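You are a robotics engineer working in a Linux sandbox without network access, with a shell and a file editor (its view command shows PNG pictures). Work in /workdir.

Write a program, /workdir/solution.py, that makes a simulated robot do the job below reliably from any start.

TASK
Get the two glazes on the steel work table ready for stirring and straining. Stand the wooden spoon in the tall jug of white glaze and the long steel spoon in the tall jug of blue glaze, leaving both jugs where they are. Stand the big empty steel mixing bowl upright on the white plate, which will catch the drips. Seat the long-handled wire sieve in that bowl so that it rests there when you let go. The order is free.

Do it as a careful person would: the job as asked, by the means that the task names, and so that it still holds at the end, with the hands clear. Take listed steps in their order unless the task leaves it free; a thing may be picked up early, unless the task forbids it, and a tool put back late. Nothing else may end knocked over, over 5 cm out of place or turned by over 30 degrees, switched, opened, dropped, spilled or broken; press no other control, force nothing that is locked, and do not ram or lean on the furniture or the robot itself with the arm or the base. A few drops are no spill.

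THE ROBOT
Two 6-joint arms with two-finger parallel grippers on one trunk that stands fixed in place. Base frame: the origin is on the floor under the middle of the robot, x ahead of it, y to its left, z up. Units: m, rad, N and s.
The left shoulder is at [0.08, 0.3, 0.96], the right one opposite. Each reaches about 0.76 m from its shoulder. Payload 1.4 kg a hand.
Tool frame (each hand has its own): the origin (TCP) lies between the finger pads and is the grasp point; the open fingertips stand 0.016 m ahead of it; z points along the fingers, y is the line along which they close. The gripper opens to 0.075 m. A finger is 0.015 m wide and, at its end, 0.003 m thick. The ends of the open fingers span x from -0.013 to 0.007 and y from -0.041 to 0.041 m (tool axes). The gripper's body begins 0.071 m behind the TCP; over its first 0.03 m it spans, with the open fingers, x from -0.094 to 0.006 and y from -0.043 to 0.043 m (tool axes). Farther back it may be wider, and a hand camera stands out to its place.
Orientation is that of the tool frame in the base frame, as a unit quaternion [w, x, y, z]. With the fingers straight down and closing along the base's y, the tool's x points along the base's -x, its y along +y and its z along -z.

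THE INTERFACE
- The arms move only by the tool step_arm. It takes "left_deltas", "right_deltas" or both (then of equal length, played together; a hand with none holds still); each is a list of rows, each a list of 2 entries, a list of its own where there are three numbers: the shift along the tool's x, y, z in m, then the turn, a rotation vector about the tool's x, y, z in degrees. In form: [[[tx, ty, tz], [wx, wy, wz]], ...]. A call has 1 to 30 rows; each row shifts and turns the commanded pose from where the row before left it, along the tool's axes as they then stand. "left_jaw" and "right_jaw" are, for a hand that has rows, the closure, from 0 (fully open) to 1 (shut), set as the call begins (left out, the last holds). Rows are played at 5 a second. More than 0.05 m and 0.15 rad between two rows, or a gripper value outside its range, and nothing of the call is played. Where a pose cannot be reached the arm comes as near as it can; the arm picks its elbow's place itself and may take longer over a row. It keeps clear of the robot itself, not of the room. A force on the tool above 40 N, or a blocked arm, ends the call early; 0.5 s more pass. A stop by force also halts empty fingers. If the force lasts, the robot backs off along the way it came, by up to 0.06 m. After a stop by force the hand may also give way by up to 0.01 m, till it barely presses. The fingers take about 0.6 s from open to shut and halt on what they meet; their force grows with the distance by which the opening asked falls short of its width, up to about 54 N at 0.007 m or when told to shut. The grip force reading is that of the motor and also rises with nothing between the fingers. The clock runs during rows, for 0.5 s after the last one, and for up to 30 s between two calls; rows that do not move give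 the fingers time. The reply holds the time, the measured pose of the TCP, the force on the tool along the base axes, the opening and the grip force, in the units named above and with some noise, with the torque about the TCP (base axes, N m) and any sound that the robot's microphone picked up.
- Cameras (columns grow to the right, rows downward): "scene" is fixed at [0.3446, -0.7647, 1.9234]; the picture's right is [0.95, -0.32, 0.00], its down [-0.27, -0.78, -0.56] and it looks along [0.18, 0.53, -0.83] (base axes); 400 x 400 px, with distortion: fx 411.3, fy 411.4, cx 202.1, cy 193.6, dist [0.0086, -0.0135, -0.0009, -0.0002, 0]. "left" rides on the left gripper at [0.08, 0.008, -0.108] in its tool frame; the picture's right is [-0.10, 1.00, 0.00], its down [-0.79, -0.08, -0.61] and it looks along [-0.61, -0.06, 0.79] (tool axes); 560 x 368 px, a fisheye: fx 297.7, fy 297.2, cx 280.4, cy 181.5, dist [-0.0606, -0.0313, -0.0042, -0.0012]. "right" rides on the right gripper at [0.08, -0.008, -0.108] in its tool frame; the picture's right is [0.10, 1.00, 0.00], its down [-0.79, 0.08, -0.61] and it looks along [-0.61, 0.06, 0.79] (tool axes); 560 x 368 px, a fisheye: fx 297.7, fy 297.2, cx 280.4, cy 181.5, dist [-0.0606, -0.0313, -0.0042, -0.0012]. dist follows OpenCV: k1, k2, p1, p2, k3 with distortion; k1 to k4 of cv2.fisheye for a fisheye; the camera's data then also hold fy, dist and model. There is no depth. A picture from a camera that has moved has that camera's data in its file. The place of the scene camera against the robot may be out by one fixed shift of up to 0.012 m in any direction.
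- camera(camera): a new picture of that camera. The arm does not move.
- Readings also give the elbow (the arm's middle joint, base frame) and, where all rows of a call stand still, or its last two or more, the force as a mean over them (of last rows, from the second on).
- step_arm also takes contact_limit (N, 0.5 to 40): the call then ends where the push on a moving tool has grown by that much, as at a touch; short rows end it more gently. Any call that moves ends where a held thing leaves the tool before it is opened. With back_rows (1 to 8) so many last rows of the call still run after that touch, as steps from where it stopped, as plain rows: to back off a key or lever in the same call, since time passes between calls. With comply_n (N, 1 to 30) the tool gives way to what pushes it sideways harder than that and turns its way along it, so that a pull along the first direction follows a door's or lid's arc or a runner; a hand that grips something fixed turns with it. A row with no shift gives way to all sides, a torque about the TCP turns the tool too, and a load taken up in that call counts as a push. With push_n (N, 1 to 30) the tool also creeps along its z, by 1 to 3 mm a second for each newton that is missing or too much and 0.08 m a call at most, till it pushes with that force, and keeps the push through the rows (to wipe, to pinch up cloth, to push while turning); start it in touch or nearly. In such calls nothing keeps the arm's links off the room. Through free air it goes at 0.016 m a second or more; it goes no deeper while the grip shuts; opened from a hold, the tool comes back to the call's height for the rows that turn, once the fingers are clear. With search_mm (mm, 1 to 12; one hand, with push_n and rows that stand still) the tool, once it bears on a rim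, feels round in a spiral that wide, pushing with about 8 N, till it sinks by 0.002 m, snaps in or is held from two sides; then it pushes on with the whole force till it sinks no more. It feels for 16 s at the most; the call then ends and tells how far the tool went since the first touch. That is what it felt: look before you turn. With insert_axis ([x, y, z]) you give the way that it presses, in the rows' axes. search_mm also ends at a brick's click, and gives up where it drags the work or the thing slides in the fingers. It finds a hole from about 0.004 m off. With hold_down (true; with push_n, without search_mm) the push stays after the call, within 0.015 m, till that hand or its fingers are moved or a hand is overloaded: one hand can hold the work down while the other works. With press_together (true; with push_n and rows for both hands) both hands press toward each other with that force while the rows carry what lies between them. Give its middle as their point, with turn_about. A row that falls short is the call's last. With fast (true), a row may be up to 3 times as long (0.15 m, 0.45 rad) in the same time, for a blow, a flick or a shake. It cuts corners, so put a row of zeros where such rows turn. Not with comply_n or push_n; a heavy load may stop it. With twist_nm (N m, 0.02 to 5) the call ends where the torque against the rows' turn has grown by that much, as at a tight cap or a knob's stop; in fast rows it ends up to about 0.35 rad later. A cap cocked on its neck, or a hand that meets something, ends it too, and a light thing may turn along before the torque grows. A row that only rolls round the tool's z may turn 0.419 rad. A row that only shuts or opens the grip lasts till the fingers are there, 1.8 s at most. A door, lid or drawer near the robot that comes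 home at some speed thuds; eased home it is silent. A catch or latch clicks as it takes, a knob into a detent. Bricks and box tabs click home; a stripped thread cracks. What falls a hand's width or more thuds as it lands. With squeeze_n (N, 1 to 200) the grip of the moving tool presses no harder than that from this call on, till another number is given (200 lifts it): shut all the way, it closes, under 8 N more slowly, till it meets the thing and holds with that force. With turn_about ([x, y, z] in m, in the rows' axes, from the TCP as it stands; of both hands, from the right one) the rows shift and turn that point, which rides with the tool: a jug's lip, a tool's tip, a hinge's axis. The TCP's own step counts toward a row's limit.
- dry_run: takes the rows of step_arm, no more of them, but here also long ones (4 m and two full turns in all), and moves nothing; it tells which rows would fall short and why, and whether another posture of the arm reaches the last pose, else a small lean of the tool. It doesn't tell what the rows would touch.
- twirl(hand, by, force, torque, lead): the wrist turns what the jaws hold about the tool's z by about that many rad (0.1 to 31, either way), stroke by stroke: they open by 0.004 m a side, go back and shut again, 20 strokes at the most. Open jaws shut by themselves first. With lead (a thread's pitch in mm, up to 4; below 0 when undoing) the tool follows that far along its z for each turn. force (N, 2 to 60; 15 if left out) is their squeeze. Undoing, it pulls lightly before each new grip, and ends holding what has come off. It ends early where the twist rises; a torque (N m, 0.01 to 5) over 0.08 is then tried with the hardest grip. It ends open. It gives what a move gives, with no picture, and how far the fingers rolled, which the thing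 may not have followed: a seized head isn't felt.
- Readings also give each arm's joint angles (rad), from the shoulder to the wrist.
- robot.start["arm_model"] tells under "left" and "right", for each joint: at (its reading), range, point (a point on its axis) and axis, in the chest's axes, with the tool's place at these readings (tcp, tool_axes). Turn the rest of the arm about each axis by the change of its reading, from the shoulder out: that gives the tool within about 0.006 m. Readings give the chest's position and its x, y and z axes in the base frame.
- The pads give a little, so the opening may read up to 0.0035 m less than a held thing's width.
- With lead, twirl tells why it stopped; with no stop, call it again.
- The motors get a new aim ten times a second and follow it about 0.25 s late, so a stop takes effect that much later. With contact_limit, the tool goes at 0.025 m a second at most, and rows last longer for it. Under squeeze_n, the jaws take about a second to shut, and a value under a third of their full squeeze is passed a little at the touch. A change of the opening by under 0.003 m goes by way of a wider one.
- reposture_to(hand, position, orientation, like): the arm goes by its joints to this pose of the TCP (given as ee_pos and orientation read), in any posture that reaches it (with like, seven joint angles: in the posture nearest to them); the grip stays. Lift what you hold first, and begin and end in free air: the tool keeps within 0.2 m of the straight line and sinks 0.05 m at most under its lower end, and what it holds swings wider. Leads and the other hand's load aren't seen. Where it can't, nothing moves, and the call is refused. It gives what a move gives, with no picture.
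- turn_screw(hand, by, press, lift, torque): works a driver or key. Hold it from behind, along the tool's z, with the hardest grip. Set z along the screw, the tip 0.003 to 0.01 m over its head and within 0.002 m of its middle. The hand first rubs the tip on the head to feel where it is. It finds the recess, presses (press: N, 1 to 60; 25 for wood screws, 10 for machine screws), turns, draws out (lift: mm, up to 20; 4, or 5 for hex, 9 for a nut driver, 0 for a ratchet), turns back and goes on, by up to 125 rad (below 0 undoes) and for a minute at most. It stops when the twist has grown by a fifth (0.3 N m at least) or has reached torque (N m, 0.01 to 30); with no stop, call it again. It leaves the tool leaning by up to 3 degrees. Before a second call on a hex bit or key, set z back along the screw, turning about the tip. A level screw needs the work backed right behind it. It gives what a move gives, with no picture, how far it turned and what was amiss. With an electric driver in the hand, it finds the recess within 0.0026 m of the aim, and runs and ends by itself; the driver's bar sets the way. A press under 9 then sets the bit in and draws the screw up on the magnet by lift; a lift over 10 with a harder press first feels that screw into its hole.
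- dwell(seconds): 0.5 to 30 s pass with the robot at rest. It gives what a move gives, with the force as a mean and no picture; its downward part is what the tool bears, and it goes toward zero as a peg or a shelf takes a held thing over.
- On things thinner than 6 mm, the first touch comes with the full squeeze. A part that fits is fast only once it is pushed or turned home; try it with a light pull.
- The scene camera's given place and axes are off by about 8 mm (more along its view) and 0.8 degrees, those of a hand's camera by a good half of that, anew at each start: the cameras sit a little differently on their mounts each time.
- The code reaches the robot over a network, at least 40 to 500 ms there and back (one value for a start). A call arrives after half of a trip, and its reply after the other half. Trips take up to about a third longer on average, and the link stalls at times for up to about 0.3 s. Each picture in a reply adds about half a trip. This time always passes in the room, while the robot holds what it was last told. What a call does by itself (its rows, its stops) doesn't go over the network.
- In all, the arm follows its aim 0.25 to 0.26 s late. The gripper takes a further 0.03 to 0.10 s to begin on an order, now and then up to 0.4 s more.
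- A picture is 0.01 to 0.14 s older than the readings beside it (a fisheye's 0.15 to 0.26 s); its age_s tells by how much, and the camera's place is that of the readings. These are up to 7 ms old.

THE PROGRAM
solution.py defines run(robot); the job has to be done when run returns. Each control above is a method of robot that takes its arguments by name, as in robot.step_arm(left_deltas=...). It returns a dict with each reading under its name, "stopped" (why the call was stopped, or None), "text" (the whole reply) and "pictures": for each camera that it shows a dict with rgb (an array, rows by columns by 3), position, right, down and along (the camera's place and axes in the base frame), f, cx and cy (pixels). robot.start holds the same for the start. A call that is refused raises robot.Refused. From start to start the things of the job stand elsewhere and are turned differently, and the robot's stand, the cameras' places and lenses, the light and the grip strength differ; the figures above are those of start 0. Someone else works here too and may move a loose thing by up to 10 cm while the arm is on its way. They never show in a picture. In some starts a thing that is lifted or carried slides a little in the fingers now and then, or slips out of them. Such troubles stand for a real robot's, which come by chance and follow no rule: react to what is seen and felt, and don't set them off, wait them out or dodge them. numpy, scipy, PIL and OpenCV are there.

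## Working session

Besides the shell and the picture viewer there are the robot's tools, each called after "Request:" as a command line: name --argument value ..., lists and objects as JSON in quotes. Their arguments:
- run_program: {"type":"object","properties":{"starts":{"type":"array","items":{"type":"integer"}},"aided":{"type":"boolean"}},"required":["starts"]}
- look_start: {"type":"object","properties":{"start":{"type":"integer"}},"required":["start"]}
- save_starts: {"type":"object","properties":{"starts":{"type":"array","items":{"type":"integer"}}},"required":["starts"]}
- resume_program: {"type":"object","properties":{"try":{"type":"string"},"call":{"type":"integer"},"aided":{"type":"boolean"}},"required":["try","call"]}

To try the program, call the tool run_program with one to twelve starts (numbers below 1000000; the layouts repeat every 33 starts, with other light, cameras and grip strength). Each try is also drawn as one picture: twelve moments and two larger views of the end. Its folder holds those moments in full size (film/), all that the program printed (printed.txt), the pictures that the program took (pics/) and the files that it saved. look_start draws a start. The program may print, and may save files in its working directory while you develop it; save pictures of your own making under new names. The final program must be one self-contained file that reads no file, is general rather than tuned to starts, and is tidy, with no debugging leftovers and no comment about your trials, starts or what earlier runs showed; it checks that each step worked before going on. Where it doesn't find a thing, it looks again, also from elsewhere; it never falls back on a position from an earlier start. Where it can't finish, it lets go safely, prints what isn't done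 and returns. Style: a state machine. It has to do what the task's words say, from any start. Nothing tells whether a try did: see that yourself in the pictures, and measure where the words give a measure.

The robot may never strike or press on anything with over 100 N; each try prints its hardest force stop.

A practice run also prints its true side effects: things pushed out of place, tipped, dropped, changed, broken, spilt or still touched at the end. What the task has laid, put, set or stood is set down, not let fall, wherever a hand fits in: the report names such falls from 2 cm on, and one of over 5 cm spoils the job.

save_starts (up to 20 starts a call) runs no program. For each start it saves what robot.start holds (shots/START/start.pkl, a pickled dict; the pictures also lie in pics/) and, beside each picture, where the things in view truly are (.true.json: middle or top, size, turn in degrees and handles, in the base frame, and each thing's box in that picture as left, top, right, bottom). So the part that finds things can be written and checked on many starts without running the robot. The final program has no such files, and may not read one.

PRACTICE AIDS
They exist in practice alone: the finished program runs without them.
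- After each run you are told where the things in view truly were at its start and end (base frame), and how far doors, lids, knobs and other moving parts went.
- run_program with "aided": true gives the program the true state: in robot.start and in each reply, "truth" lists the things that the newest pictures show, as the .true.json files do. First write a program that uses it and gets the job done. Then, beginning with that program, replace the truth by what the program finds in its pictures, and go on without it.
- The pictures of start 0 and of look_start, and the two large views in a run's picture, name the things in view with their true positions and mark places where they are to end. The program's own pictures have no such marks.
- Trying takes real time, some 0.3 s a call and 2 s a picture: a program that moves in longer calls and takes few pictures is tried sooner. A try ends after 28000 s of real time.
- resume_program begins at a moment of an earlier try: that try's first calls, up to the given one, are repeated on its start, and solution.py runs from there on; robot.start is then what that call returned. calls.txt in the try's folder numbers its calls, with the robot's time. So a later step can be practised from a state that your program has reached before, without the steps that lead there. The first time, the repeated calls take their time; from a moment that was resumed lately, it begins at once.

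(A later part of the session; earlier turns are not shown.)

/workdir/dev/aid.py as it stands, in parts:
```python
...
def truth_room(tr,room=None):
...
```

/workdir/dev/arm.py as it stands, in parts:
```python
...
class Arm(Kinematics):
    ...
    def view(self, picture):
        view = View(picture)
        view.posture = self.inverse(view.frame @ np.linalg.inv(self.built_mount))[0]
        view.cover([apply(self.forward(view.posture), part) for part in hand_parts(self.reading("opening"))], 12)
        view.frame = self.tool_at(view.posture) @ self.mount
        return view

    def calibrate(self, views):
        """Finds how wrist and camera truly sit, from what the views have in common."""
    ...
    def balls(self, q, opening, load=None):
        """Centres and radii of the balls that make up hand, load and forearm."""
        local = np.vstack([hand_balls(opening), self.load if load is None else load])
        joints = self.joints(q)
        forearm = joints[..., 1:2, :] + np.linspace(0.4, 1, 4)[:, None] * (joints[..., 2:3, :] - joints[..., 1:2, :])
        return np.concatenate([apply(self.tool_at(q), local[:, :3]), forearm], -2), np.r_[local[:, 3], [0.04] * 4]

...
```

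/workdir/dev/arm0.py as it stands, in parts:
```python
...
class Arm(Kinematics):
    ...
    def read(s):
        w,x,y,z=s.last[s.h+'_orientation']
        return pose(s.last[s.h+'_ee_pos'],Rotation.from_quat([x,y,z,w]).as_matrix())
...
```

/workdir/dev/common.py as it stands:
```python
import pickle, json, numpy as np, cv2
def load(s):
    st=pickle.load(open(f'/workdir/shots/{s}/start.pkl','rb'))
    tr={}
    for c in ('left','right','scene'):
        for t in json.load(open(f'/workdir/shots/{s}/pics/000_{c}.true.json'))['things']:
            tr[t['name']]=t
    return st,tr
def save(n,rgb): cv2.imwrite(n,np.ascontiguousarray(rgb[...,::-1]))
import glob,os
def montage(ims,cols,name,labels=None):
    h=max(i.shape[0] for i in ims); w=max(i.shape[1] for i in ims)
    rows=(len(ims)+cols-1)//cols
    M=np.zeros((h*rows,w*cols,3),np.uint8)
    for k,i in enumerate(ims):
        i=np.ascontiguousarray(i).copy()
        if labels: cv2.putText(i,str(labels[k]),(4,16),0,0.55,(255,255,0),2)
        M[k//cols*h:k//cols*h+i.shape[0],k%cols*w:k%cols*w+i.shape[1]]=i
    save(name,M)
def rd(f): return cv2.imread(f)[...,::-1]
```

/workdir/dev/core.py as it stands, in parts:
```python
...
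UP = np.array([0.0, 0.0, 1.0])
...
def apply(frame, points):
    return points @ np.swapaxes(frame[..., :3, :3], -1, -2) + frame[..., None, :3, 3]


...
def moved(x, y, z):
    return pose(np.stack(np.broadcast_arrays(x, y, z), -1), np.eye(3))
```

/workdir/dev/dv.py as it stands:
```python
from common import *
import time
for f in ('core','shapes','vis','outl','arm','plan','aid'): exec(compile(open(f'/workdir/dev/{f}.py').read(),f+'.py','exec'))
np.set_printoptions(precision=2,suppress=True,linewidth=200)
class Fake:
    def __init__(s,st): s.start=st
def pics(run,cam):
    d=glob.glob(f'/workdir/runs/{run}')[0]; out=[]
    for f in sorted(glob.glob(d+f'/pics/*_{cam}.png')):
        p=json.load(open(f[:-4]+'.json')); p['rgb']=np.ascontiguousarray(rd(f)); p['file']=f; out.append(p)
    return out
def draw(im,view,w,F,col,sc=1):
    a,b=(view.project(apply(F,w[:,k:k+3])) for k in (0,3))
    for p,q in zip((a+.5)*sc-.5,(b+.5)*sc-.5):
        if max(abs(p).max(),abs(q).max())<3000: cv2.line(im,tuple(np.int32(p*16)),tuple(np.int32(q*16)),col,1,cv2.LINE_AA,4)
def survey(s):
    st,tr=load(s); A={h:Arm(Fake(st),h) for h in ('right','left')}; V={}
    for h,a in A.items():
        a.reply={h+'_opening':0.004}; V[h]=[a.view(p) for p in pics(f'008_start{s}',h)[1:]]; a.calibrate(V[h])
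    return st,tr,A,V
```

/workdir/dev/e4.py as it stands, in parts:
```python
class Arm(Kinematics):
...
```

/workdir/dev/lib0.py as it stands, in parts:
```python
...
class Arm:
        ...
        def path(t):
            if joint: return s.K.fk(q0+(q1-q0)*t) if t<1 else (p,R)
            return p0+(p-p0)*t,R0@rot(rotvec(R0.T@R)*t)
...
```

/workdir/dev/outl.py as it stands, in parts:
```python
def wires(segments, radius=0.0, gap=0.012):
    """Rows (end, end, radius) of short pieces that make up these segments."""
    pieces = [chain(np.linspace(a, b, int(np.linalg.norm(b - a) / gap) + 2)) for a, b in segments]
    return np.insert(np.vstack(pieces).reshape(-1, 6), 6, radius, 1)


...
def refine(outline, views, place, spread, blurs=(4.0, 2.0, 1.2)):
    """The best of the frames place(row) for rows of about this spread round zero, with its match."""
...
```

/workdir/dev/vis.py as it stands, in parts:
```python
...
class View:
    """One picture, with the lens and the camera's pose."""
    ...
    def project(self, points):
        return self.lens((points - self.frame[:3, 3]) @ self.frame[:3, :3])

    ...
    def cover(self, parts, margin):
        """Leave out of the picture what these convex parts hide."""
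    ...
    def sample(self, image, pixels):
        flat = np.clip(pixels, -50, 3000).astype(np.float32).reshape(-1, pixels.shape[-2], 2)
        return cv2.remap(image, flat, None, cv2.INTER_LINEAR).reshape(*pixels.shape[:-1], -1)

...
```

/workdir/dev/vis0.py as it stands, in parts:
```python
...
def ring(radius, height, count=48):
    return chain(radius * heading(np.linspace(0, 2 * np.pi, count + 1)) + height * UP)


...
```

Request:
run_program --starts '[3,5,13,14,19,22,29,36]' --aided true

```text
start 3: the program ran to its end; ended at 65 s after 39 calls; force stops 0; side effects: none; picture: runs/012_start3/film.png
truly, at the start (base frame, m): wooden spoon middle [0.46, -0.43, 0.908], turned 90.0 degrees; white glaze jug middle [0.482, -0.201, 1.002], turned -75.0 degrees; griddle stand middle [-1.065, -0.272, 0.325], turned 90.0 degrees; serving spoon middle [0.52, -0.45, 0.911], turned 90.0 degrees; blue glaze jug middle [0.492, -0.068, 1.0], turned 16.0 degrees; steel mixing bowl middle [0.65, -0.45, 0.962], turned 90.0 degrees; sieve middle [0.424, 0.494, 0.946], turned 160.0 degrees; white plate middle [0.515, 0.16, 0.913], turned 90.0 degrees; teal gel colour middle [0.478, -0.647, 0.956], turned 85.0 degrees; large sponge crumb middle [0.492, 0.012, 0.904], turned 110.0 degrees; lid middle [0.478, -0.647, 1.008], turned 85.0 degrees; egg yellow gel colour middle [0.49, -0.699, 0.956], turned 100.0 degrees; lid middle [0.49, -0.699, 1.008], turned 100.0 degrees; white gel colour middle [0.478, -0.751, 0.956], turned 115.0 degrees
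truly, at the end (base frame, m): wooden spoon middle [0.46, -0.43, 0.908], turned 90.0 degrees; white glaze jug middle [0.482, -0.201, 1.002], turned -75.0 degrees; griddle stand middle [-1.065, -0.272, 0.325], turned 90.0 degrees; serving spoon middle [0.52, -0.45, 0.911], turned 90.0 degrees; blue glaze jug middle [0.492, -0.068, 1.0], turned 16.0 degrees; steel mixing bowl middle [0.65, -0.45, 0.962], turned 90.0 degrees; sieve middle [0.424, 0.494, 0.946], turned 160.0 degrees; lid middle [0.478, -0.647, 1.008], turned 85.0 degrees; teal gel colour middle [0.478, -0.647, 0.956], turned 85.0 degrees; lid middle [0.49, -0.699, 1.008], turned 100.0 degrees; lid middle [0.478, -0.751, 1.008], turned 115.0 degrees; egg yellow gel colour middle [0.49, -0.699, 0.956], turned 100.0 degrees; white gel colour middle [0.478, -0.751, 0.956], turned 115.0 degrees

start 5: the program ran to its end; ended at 58 s after 39 calls; force stops 0; side effects: none; picture: runs/012_start5/film.png
truly, at the start (base frame, m): wooden spoon middle [0.51, -0.43, 0.908], turned 90.0 degrees; white glaze jug middle [0.532, -0.201, 1.002], turned -75.0 degrees; serving spoon middle [0.57, -0.45, 0.911], turned 90.0 degrees; blue glaze jug middle [0.542, -0.068, 1.0], turned 16.0 degrees; steel mixing bowl middle [0.7, -0.45, 0.962], turned 90.0 degrees; plate top [0.565, 0.16, 0.905], turned 90.0 degrees; sieve middle [0.572, 0.506, 0.946], turned 178.0 degrees; white plate middle [0.565, 0.16, 0.913], turned 90.0 degrees; teal gel colour middle [0.528, -0.647, 0.956], turned 85.0 degrees; lid middle [0.528, -0.647, 1.008], turned 85.0 degrees; egg yellow gel colour middle [0.54, -0.699, 0.956], turned 100.0 degrees; white gel colour middle [0.528, -0.751, 0.956], turned 115.0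 degrees; lid middle [0.54, -0.699, 1.008], turned 100.0 degrees; lid middle [0.528, -0.751, 1.008], turned 115.0 degrees; red rubber spatula middle [0.584, -0.867, 1.02], turned 101.0 degrees
truly, at the end (base frame, m): wooden spoon middle [0.51, -0.43, 0.908], turned 90.0 degrees; white glaze jug middle [0.532, -0.201, 1.002], turned -75.0 degrees; serving spoon middle [0.57, -0.45, 0.911], turned 90.0 degrees; blue glaze jug middle [0.542, -0.068, 1.0], turned 16.0 degrees; steel mixing bowl middle [0.7, -0.45, 0.962], turned 90.0 degrees; plate top [0.565, 0.16, 0.905], turned 90.0 degrees; sieve middle [0.572, 0.506, 0.946], turned 178.0 degrees; lid middle [0.528, -0.647, 1.008], turned 85.0 degrees; teal gel colour middle [0.528, -0.647, 0.956], turned 85.0 degrees; lid middle [0.54, -0.699, 1.008], turned 100.0 degrees; lid middle [0.528, -0.751, 1.008], turned 115.0 degrees; egg yellow gel colour middle [0.54, -0.699, 0.956], turned 100.0 degrees

start 13: the program ran to its end; ended at 79 s after 39 calls; force stops 0; side effects: none; picture: runs/012_start13/film.png
truly, at the start (base frame, m): wooden spoon middle [0.46, -0.38, 0.908], turned 90.0 degrees; white glaze jug middle [0.482, -0.151, 1.002], turned -75.0 degrees; griddle stand middle [-1.065, -0.222, 0.325], turned 90.0 degrees; serving spoon middle [0.52, -0.4, 0.911], turned 90.0 degrees; blue glaze jug middle [0.492, -0.018, 1.0], turned 16.0 degrees; steel mixing bowl middle [0.65, -0.4, 0.962], turned 90.0 degrees; plate top [0.515, 0.21, 0.905], turned 90.0 degrees; sieve middle [0.483, 0.527, 0.946], turned -91.0 degrees; teal gel colour middle [0.478, -0.597, 0.956], turned 85.0 degrees; white plate middle [0.515, 0.21, 0.913], turned 90.0 degrees; egg yellow gel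 colour middle [0.49, -0.649, 0.956], turned 100.0 degrees; lid middle [0.478, -0.597, 1.008], turned 85.0 degrees; white gel colour middle [0.478, -0.701, 0.956], turned 115.0 degrees; lid middle [0.49, -0.649, 1.008], turned 100.0 degrees; lid middle [0.478, -0.701, 1.008], turned 115.0 degrees; red rubber spatula middle [0.534, -0.817, 1.02], turned 101.0 degrees
truly, at the end (base frame, m): wooden spoon middle [0.46, -0.38, 0.908], turned 90.0 degrees; white glaze jug middle [0.482, -0.151, 1.002], turned -75.0 degrees; griddle stand middle [-1.065, -0.222, 0.325], turned 90.0 degrees; serving spoon middle [0.52, -0.4, 0.911], turned 90.0 degrees; blue glaze jug middle [0.492, -0.018, 1.0], turned 16.0 degrees; steel mixing bowl middle [0.65, -0.4, 0.962], turned 90.0 degrees; plate top [0.515, 0.21, 0.905], turned 90.0 degrees; sieve middle [0.483, 0.527, 0.946], turned -91.0 degrees; lid middle [0.478, -0.597, 1.008], turned 85.0 degrees; lid middle [0.49, -0.649, 1.008], turned 100.0 degrees; teal gel colour middle [0.478, -0.597, 0.956], turned 85.0 degrees; lid middle [0.478, -0.701, 1.008], turned 115.0 degrees; egg yellow gel colour middle [0.49, -0.649, 0.956], turned 100.0 degrees; white plate middle [0.515, 0.21, 0.913], turned 90.0 degrees; white gel colour middle [0.478, -0.701, 0.956], turned 115.0 degrees

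start 14: the program ran to its end; ended at 70 s after 39 calls; force stops 0; side effects: none; picture: runs/012_start14/film.png
truly, at the start (base frame, m): wooden spoon middle [0.51, -0.38, 0.908], turned 90.0 degrees; white glaze jug middle [0.532, -0.151, 1.002], turned -75.0 degrees; serving spoon middle [0.57, -0.4, 0.911], turned 90.0 degrees; blue glaze jug middle [0.542, -0.018, 1.0], turned 16.0 degrees; steel mixing bowl middle [0.7, -0.4, 0.962], turned 90.0 degrees; plate top [0.565, 0.21, 0.905], turned 90.0 degrees; sieve middle [0.578, 0.468, 0.946], turned -176.0 degrees; teal gel colour middle [0.528, -0.597, 0.956], turned 85.0 degrees; white plate middle [0.565, 0.21, 0.913], turned 90.0 degrees; egg yellow gel colour middle [0.54, -0.649, 0.956], turned 100.0 degrees; lid middle [0.528, -0.597, 1.008], turned 85.0 degrees; white gel colour middle [0.528, -0.701, 0.956], turned 115.0 degrees; lid middle [0.54, -0.649, 1.008], turned 100.0 degrees; lid middle [0.528, -0.701, 1.008], turned 115.0 degrees; large sponge crumb middle [0.542, 0.062, 0.904], turned 110.0 degrees; red rubber spatula middle [0.584, -0.817, 1.02], turned 101.0 degrees
truly, at the end (base frame, m): wooden spoon middle [0.51, -0.38, 0.908], turned 90.0 degrees; white glaze jug middle [0.532, -0.151, 1.002], turned -75.0 degrees; serving spoon middle [0.57, -0.4, 0.911], turned 90.0 degrees; blue glaze jug middle [0.542, -0.018, 1.0], turned 16.0 degrees; steel mixing bowl middle [0.7, -0.4, 0.962], turned 90.0 degrees; plate top [0.565, 0.21, 0.905], turned 90.0 degrees; sieve middle [0.578, 0.468, 0.946], turned -176.0 degrees; lid middle [0.528, -0.597, 1.008], turned 85.0 degrees; lid middle [0.54, -0.649, 1.008], turned 100.0 degrees; teal gel colour middle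 [0.528, -0.597, 0.956], turned 85.0 degrees; lid middle [0.528, -0.701, 1.008], turned 115.0 degrees; egg yellow gel colour middle [0.54, -0.649, 0.956], turned 100.0 degrees; white gel colour middle [0.528, -0.701, 0.956], turned 115.0 degrees

start 19: the program ran to its end; ended at 63 s after 39 calls; force stops 0; side effects: none; picture: runs/012_start19/film.png
truly, at the start (base frame, m): wooden spoon middle [0.46, -0.43, 0.908], turned 90.0 degrees; white glaze jug middle [0.482, -0.201, 1.002], turned -75.0 degrees; serving spoon middle [0.52, -0.45, 0.911], turned 90.0 degrees; blue glaze jug middle [0.492, -0.068, 1.0], turned 16.0 degrees; steel mixing bowl middle [0.65, -0.45, 0.962], turned 90.0 degrees; plate top [0.515, 0.16, 0.905], turned 90.0 degrees; sieve middle [0.471, 0.479, 0.946], turned -93.0 degrees; white plate middle [0.515, 0.16, 0.913], turned 90.0 degrees; teal gel colour middle [0.478, -0.647, 0.956], turned 85.0 degrees; large sponge crumb middle [0.492, 0.012, 0.904], turned 110.0 degrees; lid middle [0.478, -0.647, 1.008], turned 85.0 degrees; egg yellow gel colour middle [0.49, -0.699, 0.956], turned 100.0 degrees; lid middle [0.49, -0.699, 1.008], turned 100.0 degrees; white gel colour middle [0.478, -0.751, 0.956], turned 115.0 degrees
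truly, at the end (base frame, m): wooden spoon middle [0.46, -0.43, 0.908], turned 90.0 degrees; white glaze jug middle [0.482, -0.201, 1.002], turned -75.0 degrees; serving spoon middle [0.52, -0.45, 0.911], turned 90.0 degrees; blue glaze jug middle [0.492, -0.068, 1.0], turned 16.0 degrees; steel mixing bowl middle [0.65, -0.45, 0.962], turned 90.0 degrees; plate top [0.515, 0.16, 0.905], turned 90.0 degrees; sieve middle [0.471, 0.479, 0.946], turned -93.0 degrees; lid middle [0.478, -0.647, 1.008], turned 85.0 degrees; teal gel colour middle [0.478, -0.647, 0.956], turned 85.0 degrees; lid middle [0.49, -0.699, 1.008], turned 100.0 degrees; lid middle [0.478, -0.751, 1.008], turned 115.0 degrees; egg yellow gel colour middle [0.49, -0.699, 0.956], turned 100.0 degrees

start 22: the program ran to its end; ended at 64 s after 39 calls; force stops 0; side effects: none; picture: runs/012_start22/film.png
truly, at the start (base frame, m): wooden spoon middle [0.46, -0.38, 0.908], turned 90.0 degrees; white glaze jug middle [0.482, -0.151, 1.002], turned -75.0 degrees; serving spoon middle [0.52, -0.4, 0.911], turned 90.0 degrees; blue glaze jug middle [0.492, -0.018, 1.0], turned 16.0 degrees; steel mixing bowl middle [0.65, -0.4, 0.962], turned 90.0 degrees; plate top [0.515, 0.21, 0.905], turned 90.0 degrees; sieve middle [0.477, 0.522, 0.946], turned 86.0 degrees; teal gel colour middle [0.478, -0.597, 0.956], turned 85.0 degrees; white plate middle [0.515, 0.21, 0.913], turned 90.0 degrees; egg yellow gel colour middle [0.49, -0.649, 0.956], turned 100.0 degrees; white gel colour middle [0.478, -0.701, 0.956], turned 115.0 degrees; lid middle [0.478, -0.597, 1.008], turned 85.0 degrees; lid middle [0.49, -0.649, 1.008], turned 100.0 degrees; lid middle [0.478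, -0.701, 1.008], turned 115.0 degrees; red rubber spatula middle [0.534, -0.817, 1.02], turned 101.0 degrees; utensil crock middle [0.54, -0.84, 0.98], turned 90.0 degrees
truly, at the end (base frame, m): wooden spoon middle [0.46, -0.38, 0.908], turned 90.0 degrees; white glaze jug middle [0.482, -0.151, 1.002], turned -75.0 degrees; serving spoon middle [0.52, -0.4, 0.911], turned 90.0 degrees; blue glaze jug middle [0.492, -0.018, 1.0], turned 16.0 degrees; steel mixing bowl middle [0.65, -0.4, 0.962], turned 90.0 degrees; plate top [0.515, 0.21, 0.905], turned 90.0 degrees; sieve middle [0.477, 0.522, 0.946], turned 86.0 degrees; lid middle [0.478, -0.597, 1.008], turned 85.0 degrees; lid middle [0.49, -0.649, 1.008], turned 100.0 degrees; teal gel colour middle [0.478, -0.597, 0.956], turned 85.0 degrees; lid middle [0.478, -0.701, 1.008], turned 115.0 degrees; egg yellow gel colour middle [0.49, -0.649, 0.956], turned 100.0 degrees; white gel colour middle [0.478, -0.701, 0.956], turned 115.0 degrees; white plate middle [0.515, 0.21, 0.913], turned 90.0 degrees

start 29: the program ran to its end; ended at 65 s after 38 calls; force stops 0; side effects: none; picture: runs/012_start29/film.png
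truly, at the start (base frame, m): wooden spoon middle [0.41, -0.48, 0.908], turned 90.0 degrees; white glaze jug middle [0.432, -0.251, 1.002], turned -75.0 degrees; serving spoon middle [0.47, -0.5, 0.911], turned 90.0 degrees; blue glaze jug middle [0.442, -0.118, 1.0], turned 16.0 degrees; steel mixing bowl middle [0.6, -0.5, 0.962], turned 90.0 degrees; plate top [0.465, 0.11, 0.905], turned 90.0 degrees; sieve middle [0.461, 0.434, 0.946], turned 90.0 degrees; teal gel colour middle [0.428, -0.697, 0.956], turned 85.0 degrees; lid middle [0.428, -0.697, 1.008], turned 85.0 degrees; egg yellow gel colour middle [0.44, -0.749, 0.956], turned 100.0 degrees; white gel colour middle [0.428, -0.801, 0.956], turned 115.0 degrees; lid middle [0.44, -0.749, 1.008], turned 100.0 degrees; lid middle [0.428, -0.801, 1.008], turned 115.0 degrees; gold cake board middle [0.515, 0.74, 0.901], turned 90.0 degrees; red rubber spatula middle [0.484, -0.917, 1.02], turned 101.0 degrees; utensil crock middle [0.49, -0.94, 0.98], turned 90.0 degrees
truly, at the end (base frame, m): wooden spoon middle [0.41, -0.48, 0.908], turned 90.0 degrees; white glaze jug middle [0.432, -0.251, 1.002], turned -75.0 degrees; serving spoon middle [0.47, -0.5, 0.911], turned 90.0 degrees; blue glaze jug middle [0.442, -0.118, 1.0], turned 16.0 degrees; steel mixing bowl middle [0.6, -0.5, 0.962], turned 90.0 degrees; plate top [0.465, 0.11, 0.905], turned 90.0 degrees; sieve middle [0.461, 0.434, 0.946], turned 90.0 degrees; lid middle [0.428, -0.697, 1.008], turned 85.0 degrees; teal gel colour middle [0.428, -0.697, 0.956], turned 85.0 degrees; lid middle [0.44, -0.749, 1.008], turned 100.0 degrees; egg yellow gel colour middle [0.44, -0.749, 0.956], turned 100.0 degrees; lid middle [0.428, -0.801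, 1.008], turned 115.0 degrees
UNREACH [0.63170222 0.02327751 1.34436095 1.76981812 0.01034942 0.6273233 ] 0.00645999999999991 0.11223387493488685

start 36: the program ran to its end; ended at 59 s after 39 calls; force stops 0; side effects: none; picture: runs/012_start36/film.png
truly, at the start (base frame, m): wooden spoon middle [0.46, -0.43, 0.908], turned 90.0 degrees; white glaze jug middle [0.482, -0.201, 1.002], turned -75.0 degrees; griddle stand middle [-1.065, -0.272, 0.325], turned 90.0 degrees; serving spoon middle [0.52, -0.45, 0.911], turned 90.0 degrees; blue glaze jug middle [0.492, -0.068, 1.0], turned 16.0 degrees; steel mixing bowl middle [0.65, -0.45, 0.962], turned 90.0 degrees; plate top [0.515, 0.16, 0.905], turned 90.0 degrees; sieve middle [0.424, 0.494, 0.946], turned 160.0 degrees; white plate middle [0.515, 0.16, 0.913], turned 90.0 degrees; teal gel colour middle [0.478, -0.647, 0.956], turned 85.0 degrees; large sponge crumb middle [0.492, 0.012, 0.904], turned 110.0 degrees; lid middle [0.478, -0.647, 1.008], turned 85.0 degrees; egg yellow gel colour middle [0.49, -0.699, 0.956], turned 100.0 degrees; lid middle [0.49, -0.699, 1.008], turned 100.0 degrees; white gel colour middle [0.478, -0.751, 0.956], turned 115.0 degrees; lid middle [0.478, -0.751, 1.008], turned 115.0 degrees
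truly, at the end (base frame, m): wooden spoon middle [0.46, -0.43, 0.908], turned 90.0 degrees; white glaze jug middle [0.482, -0.201, 1.002], turned -75.0 degrees; griddle stand middle [-1.065, -0.272, 0.325], turned 90.0 degrees; serving spoon middle [0.52, -0.45, 0.911], turned 90.0 degrees; blue glaze jug middle [0.492, -0.068, 1.0], turned 16.0 degrees; steel mixing bowl middle [0.65, -0.45, 0.962], turned 90.0 degrees; plate top [0.515, 0.16, 0.905], turned 90.0 degrees; sieve middle [0.424, 0.494, 0.946], turned 160.0 degrees; lid middle [0.478, -0.647, 1.008], turned 85.0 degrees; teal gel colour middle [0.478, -0.647, 0.956], turned 85.0 degrees; lid middle [0.49, -0.699, 1.008], turned 100.0 degrees; lid middle [0.478, -0.751, 1.008], turned 115.0 degrees; egg yellow gel colour middle [0.49, -0.699, 0.956], turned 100.0 degrees; white gel colour middle [0.478, -0.751, 0.956], turned 115.0 degrees
```

```bash
cd /workdir/dev; python - <<'E'
s=open('dv.py').read()
a=s.index('def survey(s)')
s=s[:a]+'''SURV=(0,1,7,11,27,32,3,5,13,14,19,22,29,36)
def survey(s):
    st,tr=load(s); A={h:Arm(Fake(st),h) for h in ('right','left')}; V={}
    cf=f'/tmp/cal{s}.pkl'; C=pickle.load(open(cf,'rb')) if os.path.exists(cf) else {}
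    run=[r for r in (f'008_start{s}',f'012_start{s}') if os.path.exists('/workdir/runs/'+r)][0]
    for h,a in A.items():
        a.reply={h+'_opening':0.004}
        if h in C: a.turn_error,a.mount=C[h]
        V[h]=[a.view(p) for p in pics(run,h)[1:]]
        if h not in C: a.calibrate(V[h]); C[h]=(a.turn_error,a.mount)
    pickle.dump(C,open(cf,'wb')); V['scene']=View(pics(run,'scene')[-1])
    return st,tr,A,V
'''
open('dv.py','w').write(s)
E
cat > v3.py <<'E'
from dv import *
R={}
for s in SURV:
    st,tr,A,V=survey(s); room=truth_room(tr); views=V['right']+V['left']
    for key,name,r,z,w in (('bowl',BOWL,.124,.122,.0025),('bowlb',BOWL,.057,.005,0),('plate',PLATE,.1275,.025,0),('wrim',WHITE,.0665,.201,.0012),('wliq',WHITE,.061,.042,0),('brim',BLUE,.064,.199,.0012),('bliq',BLUE,.057,.062,0)):
        if name not in room.things: continue
        T=room.things[name]; o=wires(ring(r,z,48),w,1)
        def place(x):
            F=moved(x[:,0],x[:,1],x[:,2])@T; F[:,:3,:2]*=1+x[:,3,None,None]/r; return F
        m,F=refine(o,views,place,(.005,.005,.005,.003),(3,1.5,1.0))
        R.setdefault(key,[]).append([m*100,*((F-T)[:3,3]*1000),(np.linalg.norm(F[:3,0])-1)*r*1000])
for k,v in R.items(): print(k,np.median(v,0).round(1),np.std(v,0).round(1))
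E
python v3.py
```

```text
bowl [69.4 -3.6  1.  -2.5  0.7] [4.5 3.1 3.2 5.8 2. ]
bowlb [83.7 -4.   1.3 -0.5  0. ] [12.3  3.9  3.2  3.   1.1]
plate [103.2  -5.7   1.   -1.6   0.1] [12.5  4.1  3.6  6.5  1.3]
wrim [42.8 -0.9  0.6  3.1  0.6] [4.9 3.  3.3 3.5 1.8]
wliq [56.5 -2.9  0.3 -0.9  0.1] [5.6 3.3 3.5 3.2 1.2]
brim [54.5 -1.5 -0.7  2.9  0.4] [6.6 2.9 4.3 4.5 1.2]
bliq [49.3 -4.1 -0.5  1.8 -1.5] [7.9 3.1 5.  4.9 1.1]
```

```bash
cd /workdir/dev; cat > v4.py <<'E'
from dv import *
ims=[]
for s in (3,27,32,14):
    st,tr,A,V=survey(s); views=V['right']+[V['scene']]*0; room=truth_room(tr)
    for v in views:
        v.cover([apply(room.things[n],SHAPES[n].balls[:,:3]) for n in (BOWL,)],2)
    C=CELLS[100:450]+0.012*UP; S=0; W=0
    for v in views:
        p=v.project(C); f=(v.sample(v.free,p)[...,0]&(np.linalg.norm(np.gradient(p,axis=0),axis=-1)>0.6)).astype(float)
        g=cv2.GaussianBlur(v.rgb.astype(np.float32),(0,0),0.9); lg=np.log(g+20)
        warm=lg[...,0]-lg[...,2]
        grey=lg.mean(2); d=grey-cv2.GaussianBlur(grey,(0,0),2.0); e=np.sqrt(cv2.GaussianBlur(d*d,(0,0),1.5)); busy=e/(e+0.04)
        S=S+v.sample(np.dstack([warm,busy,grey]),p)*f[...,None]; W=W+f
    M=S/(W[...,None]+1e-3)
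    o=lambda a: np.dstack([np.uint8(np.clip(np.swapaxes(a,0,1)[::-1,::-1][30:320],0,255))]*3)
    ims+=[o(M[...,0]*150+100),o(M[...,1]*330),o((M[...,2]-3.5)*120),o(W*30)]
montage(ims,4,'m.png')
E
python v4.py
```

```text
(no output)
```

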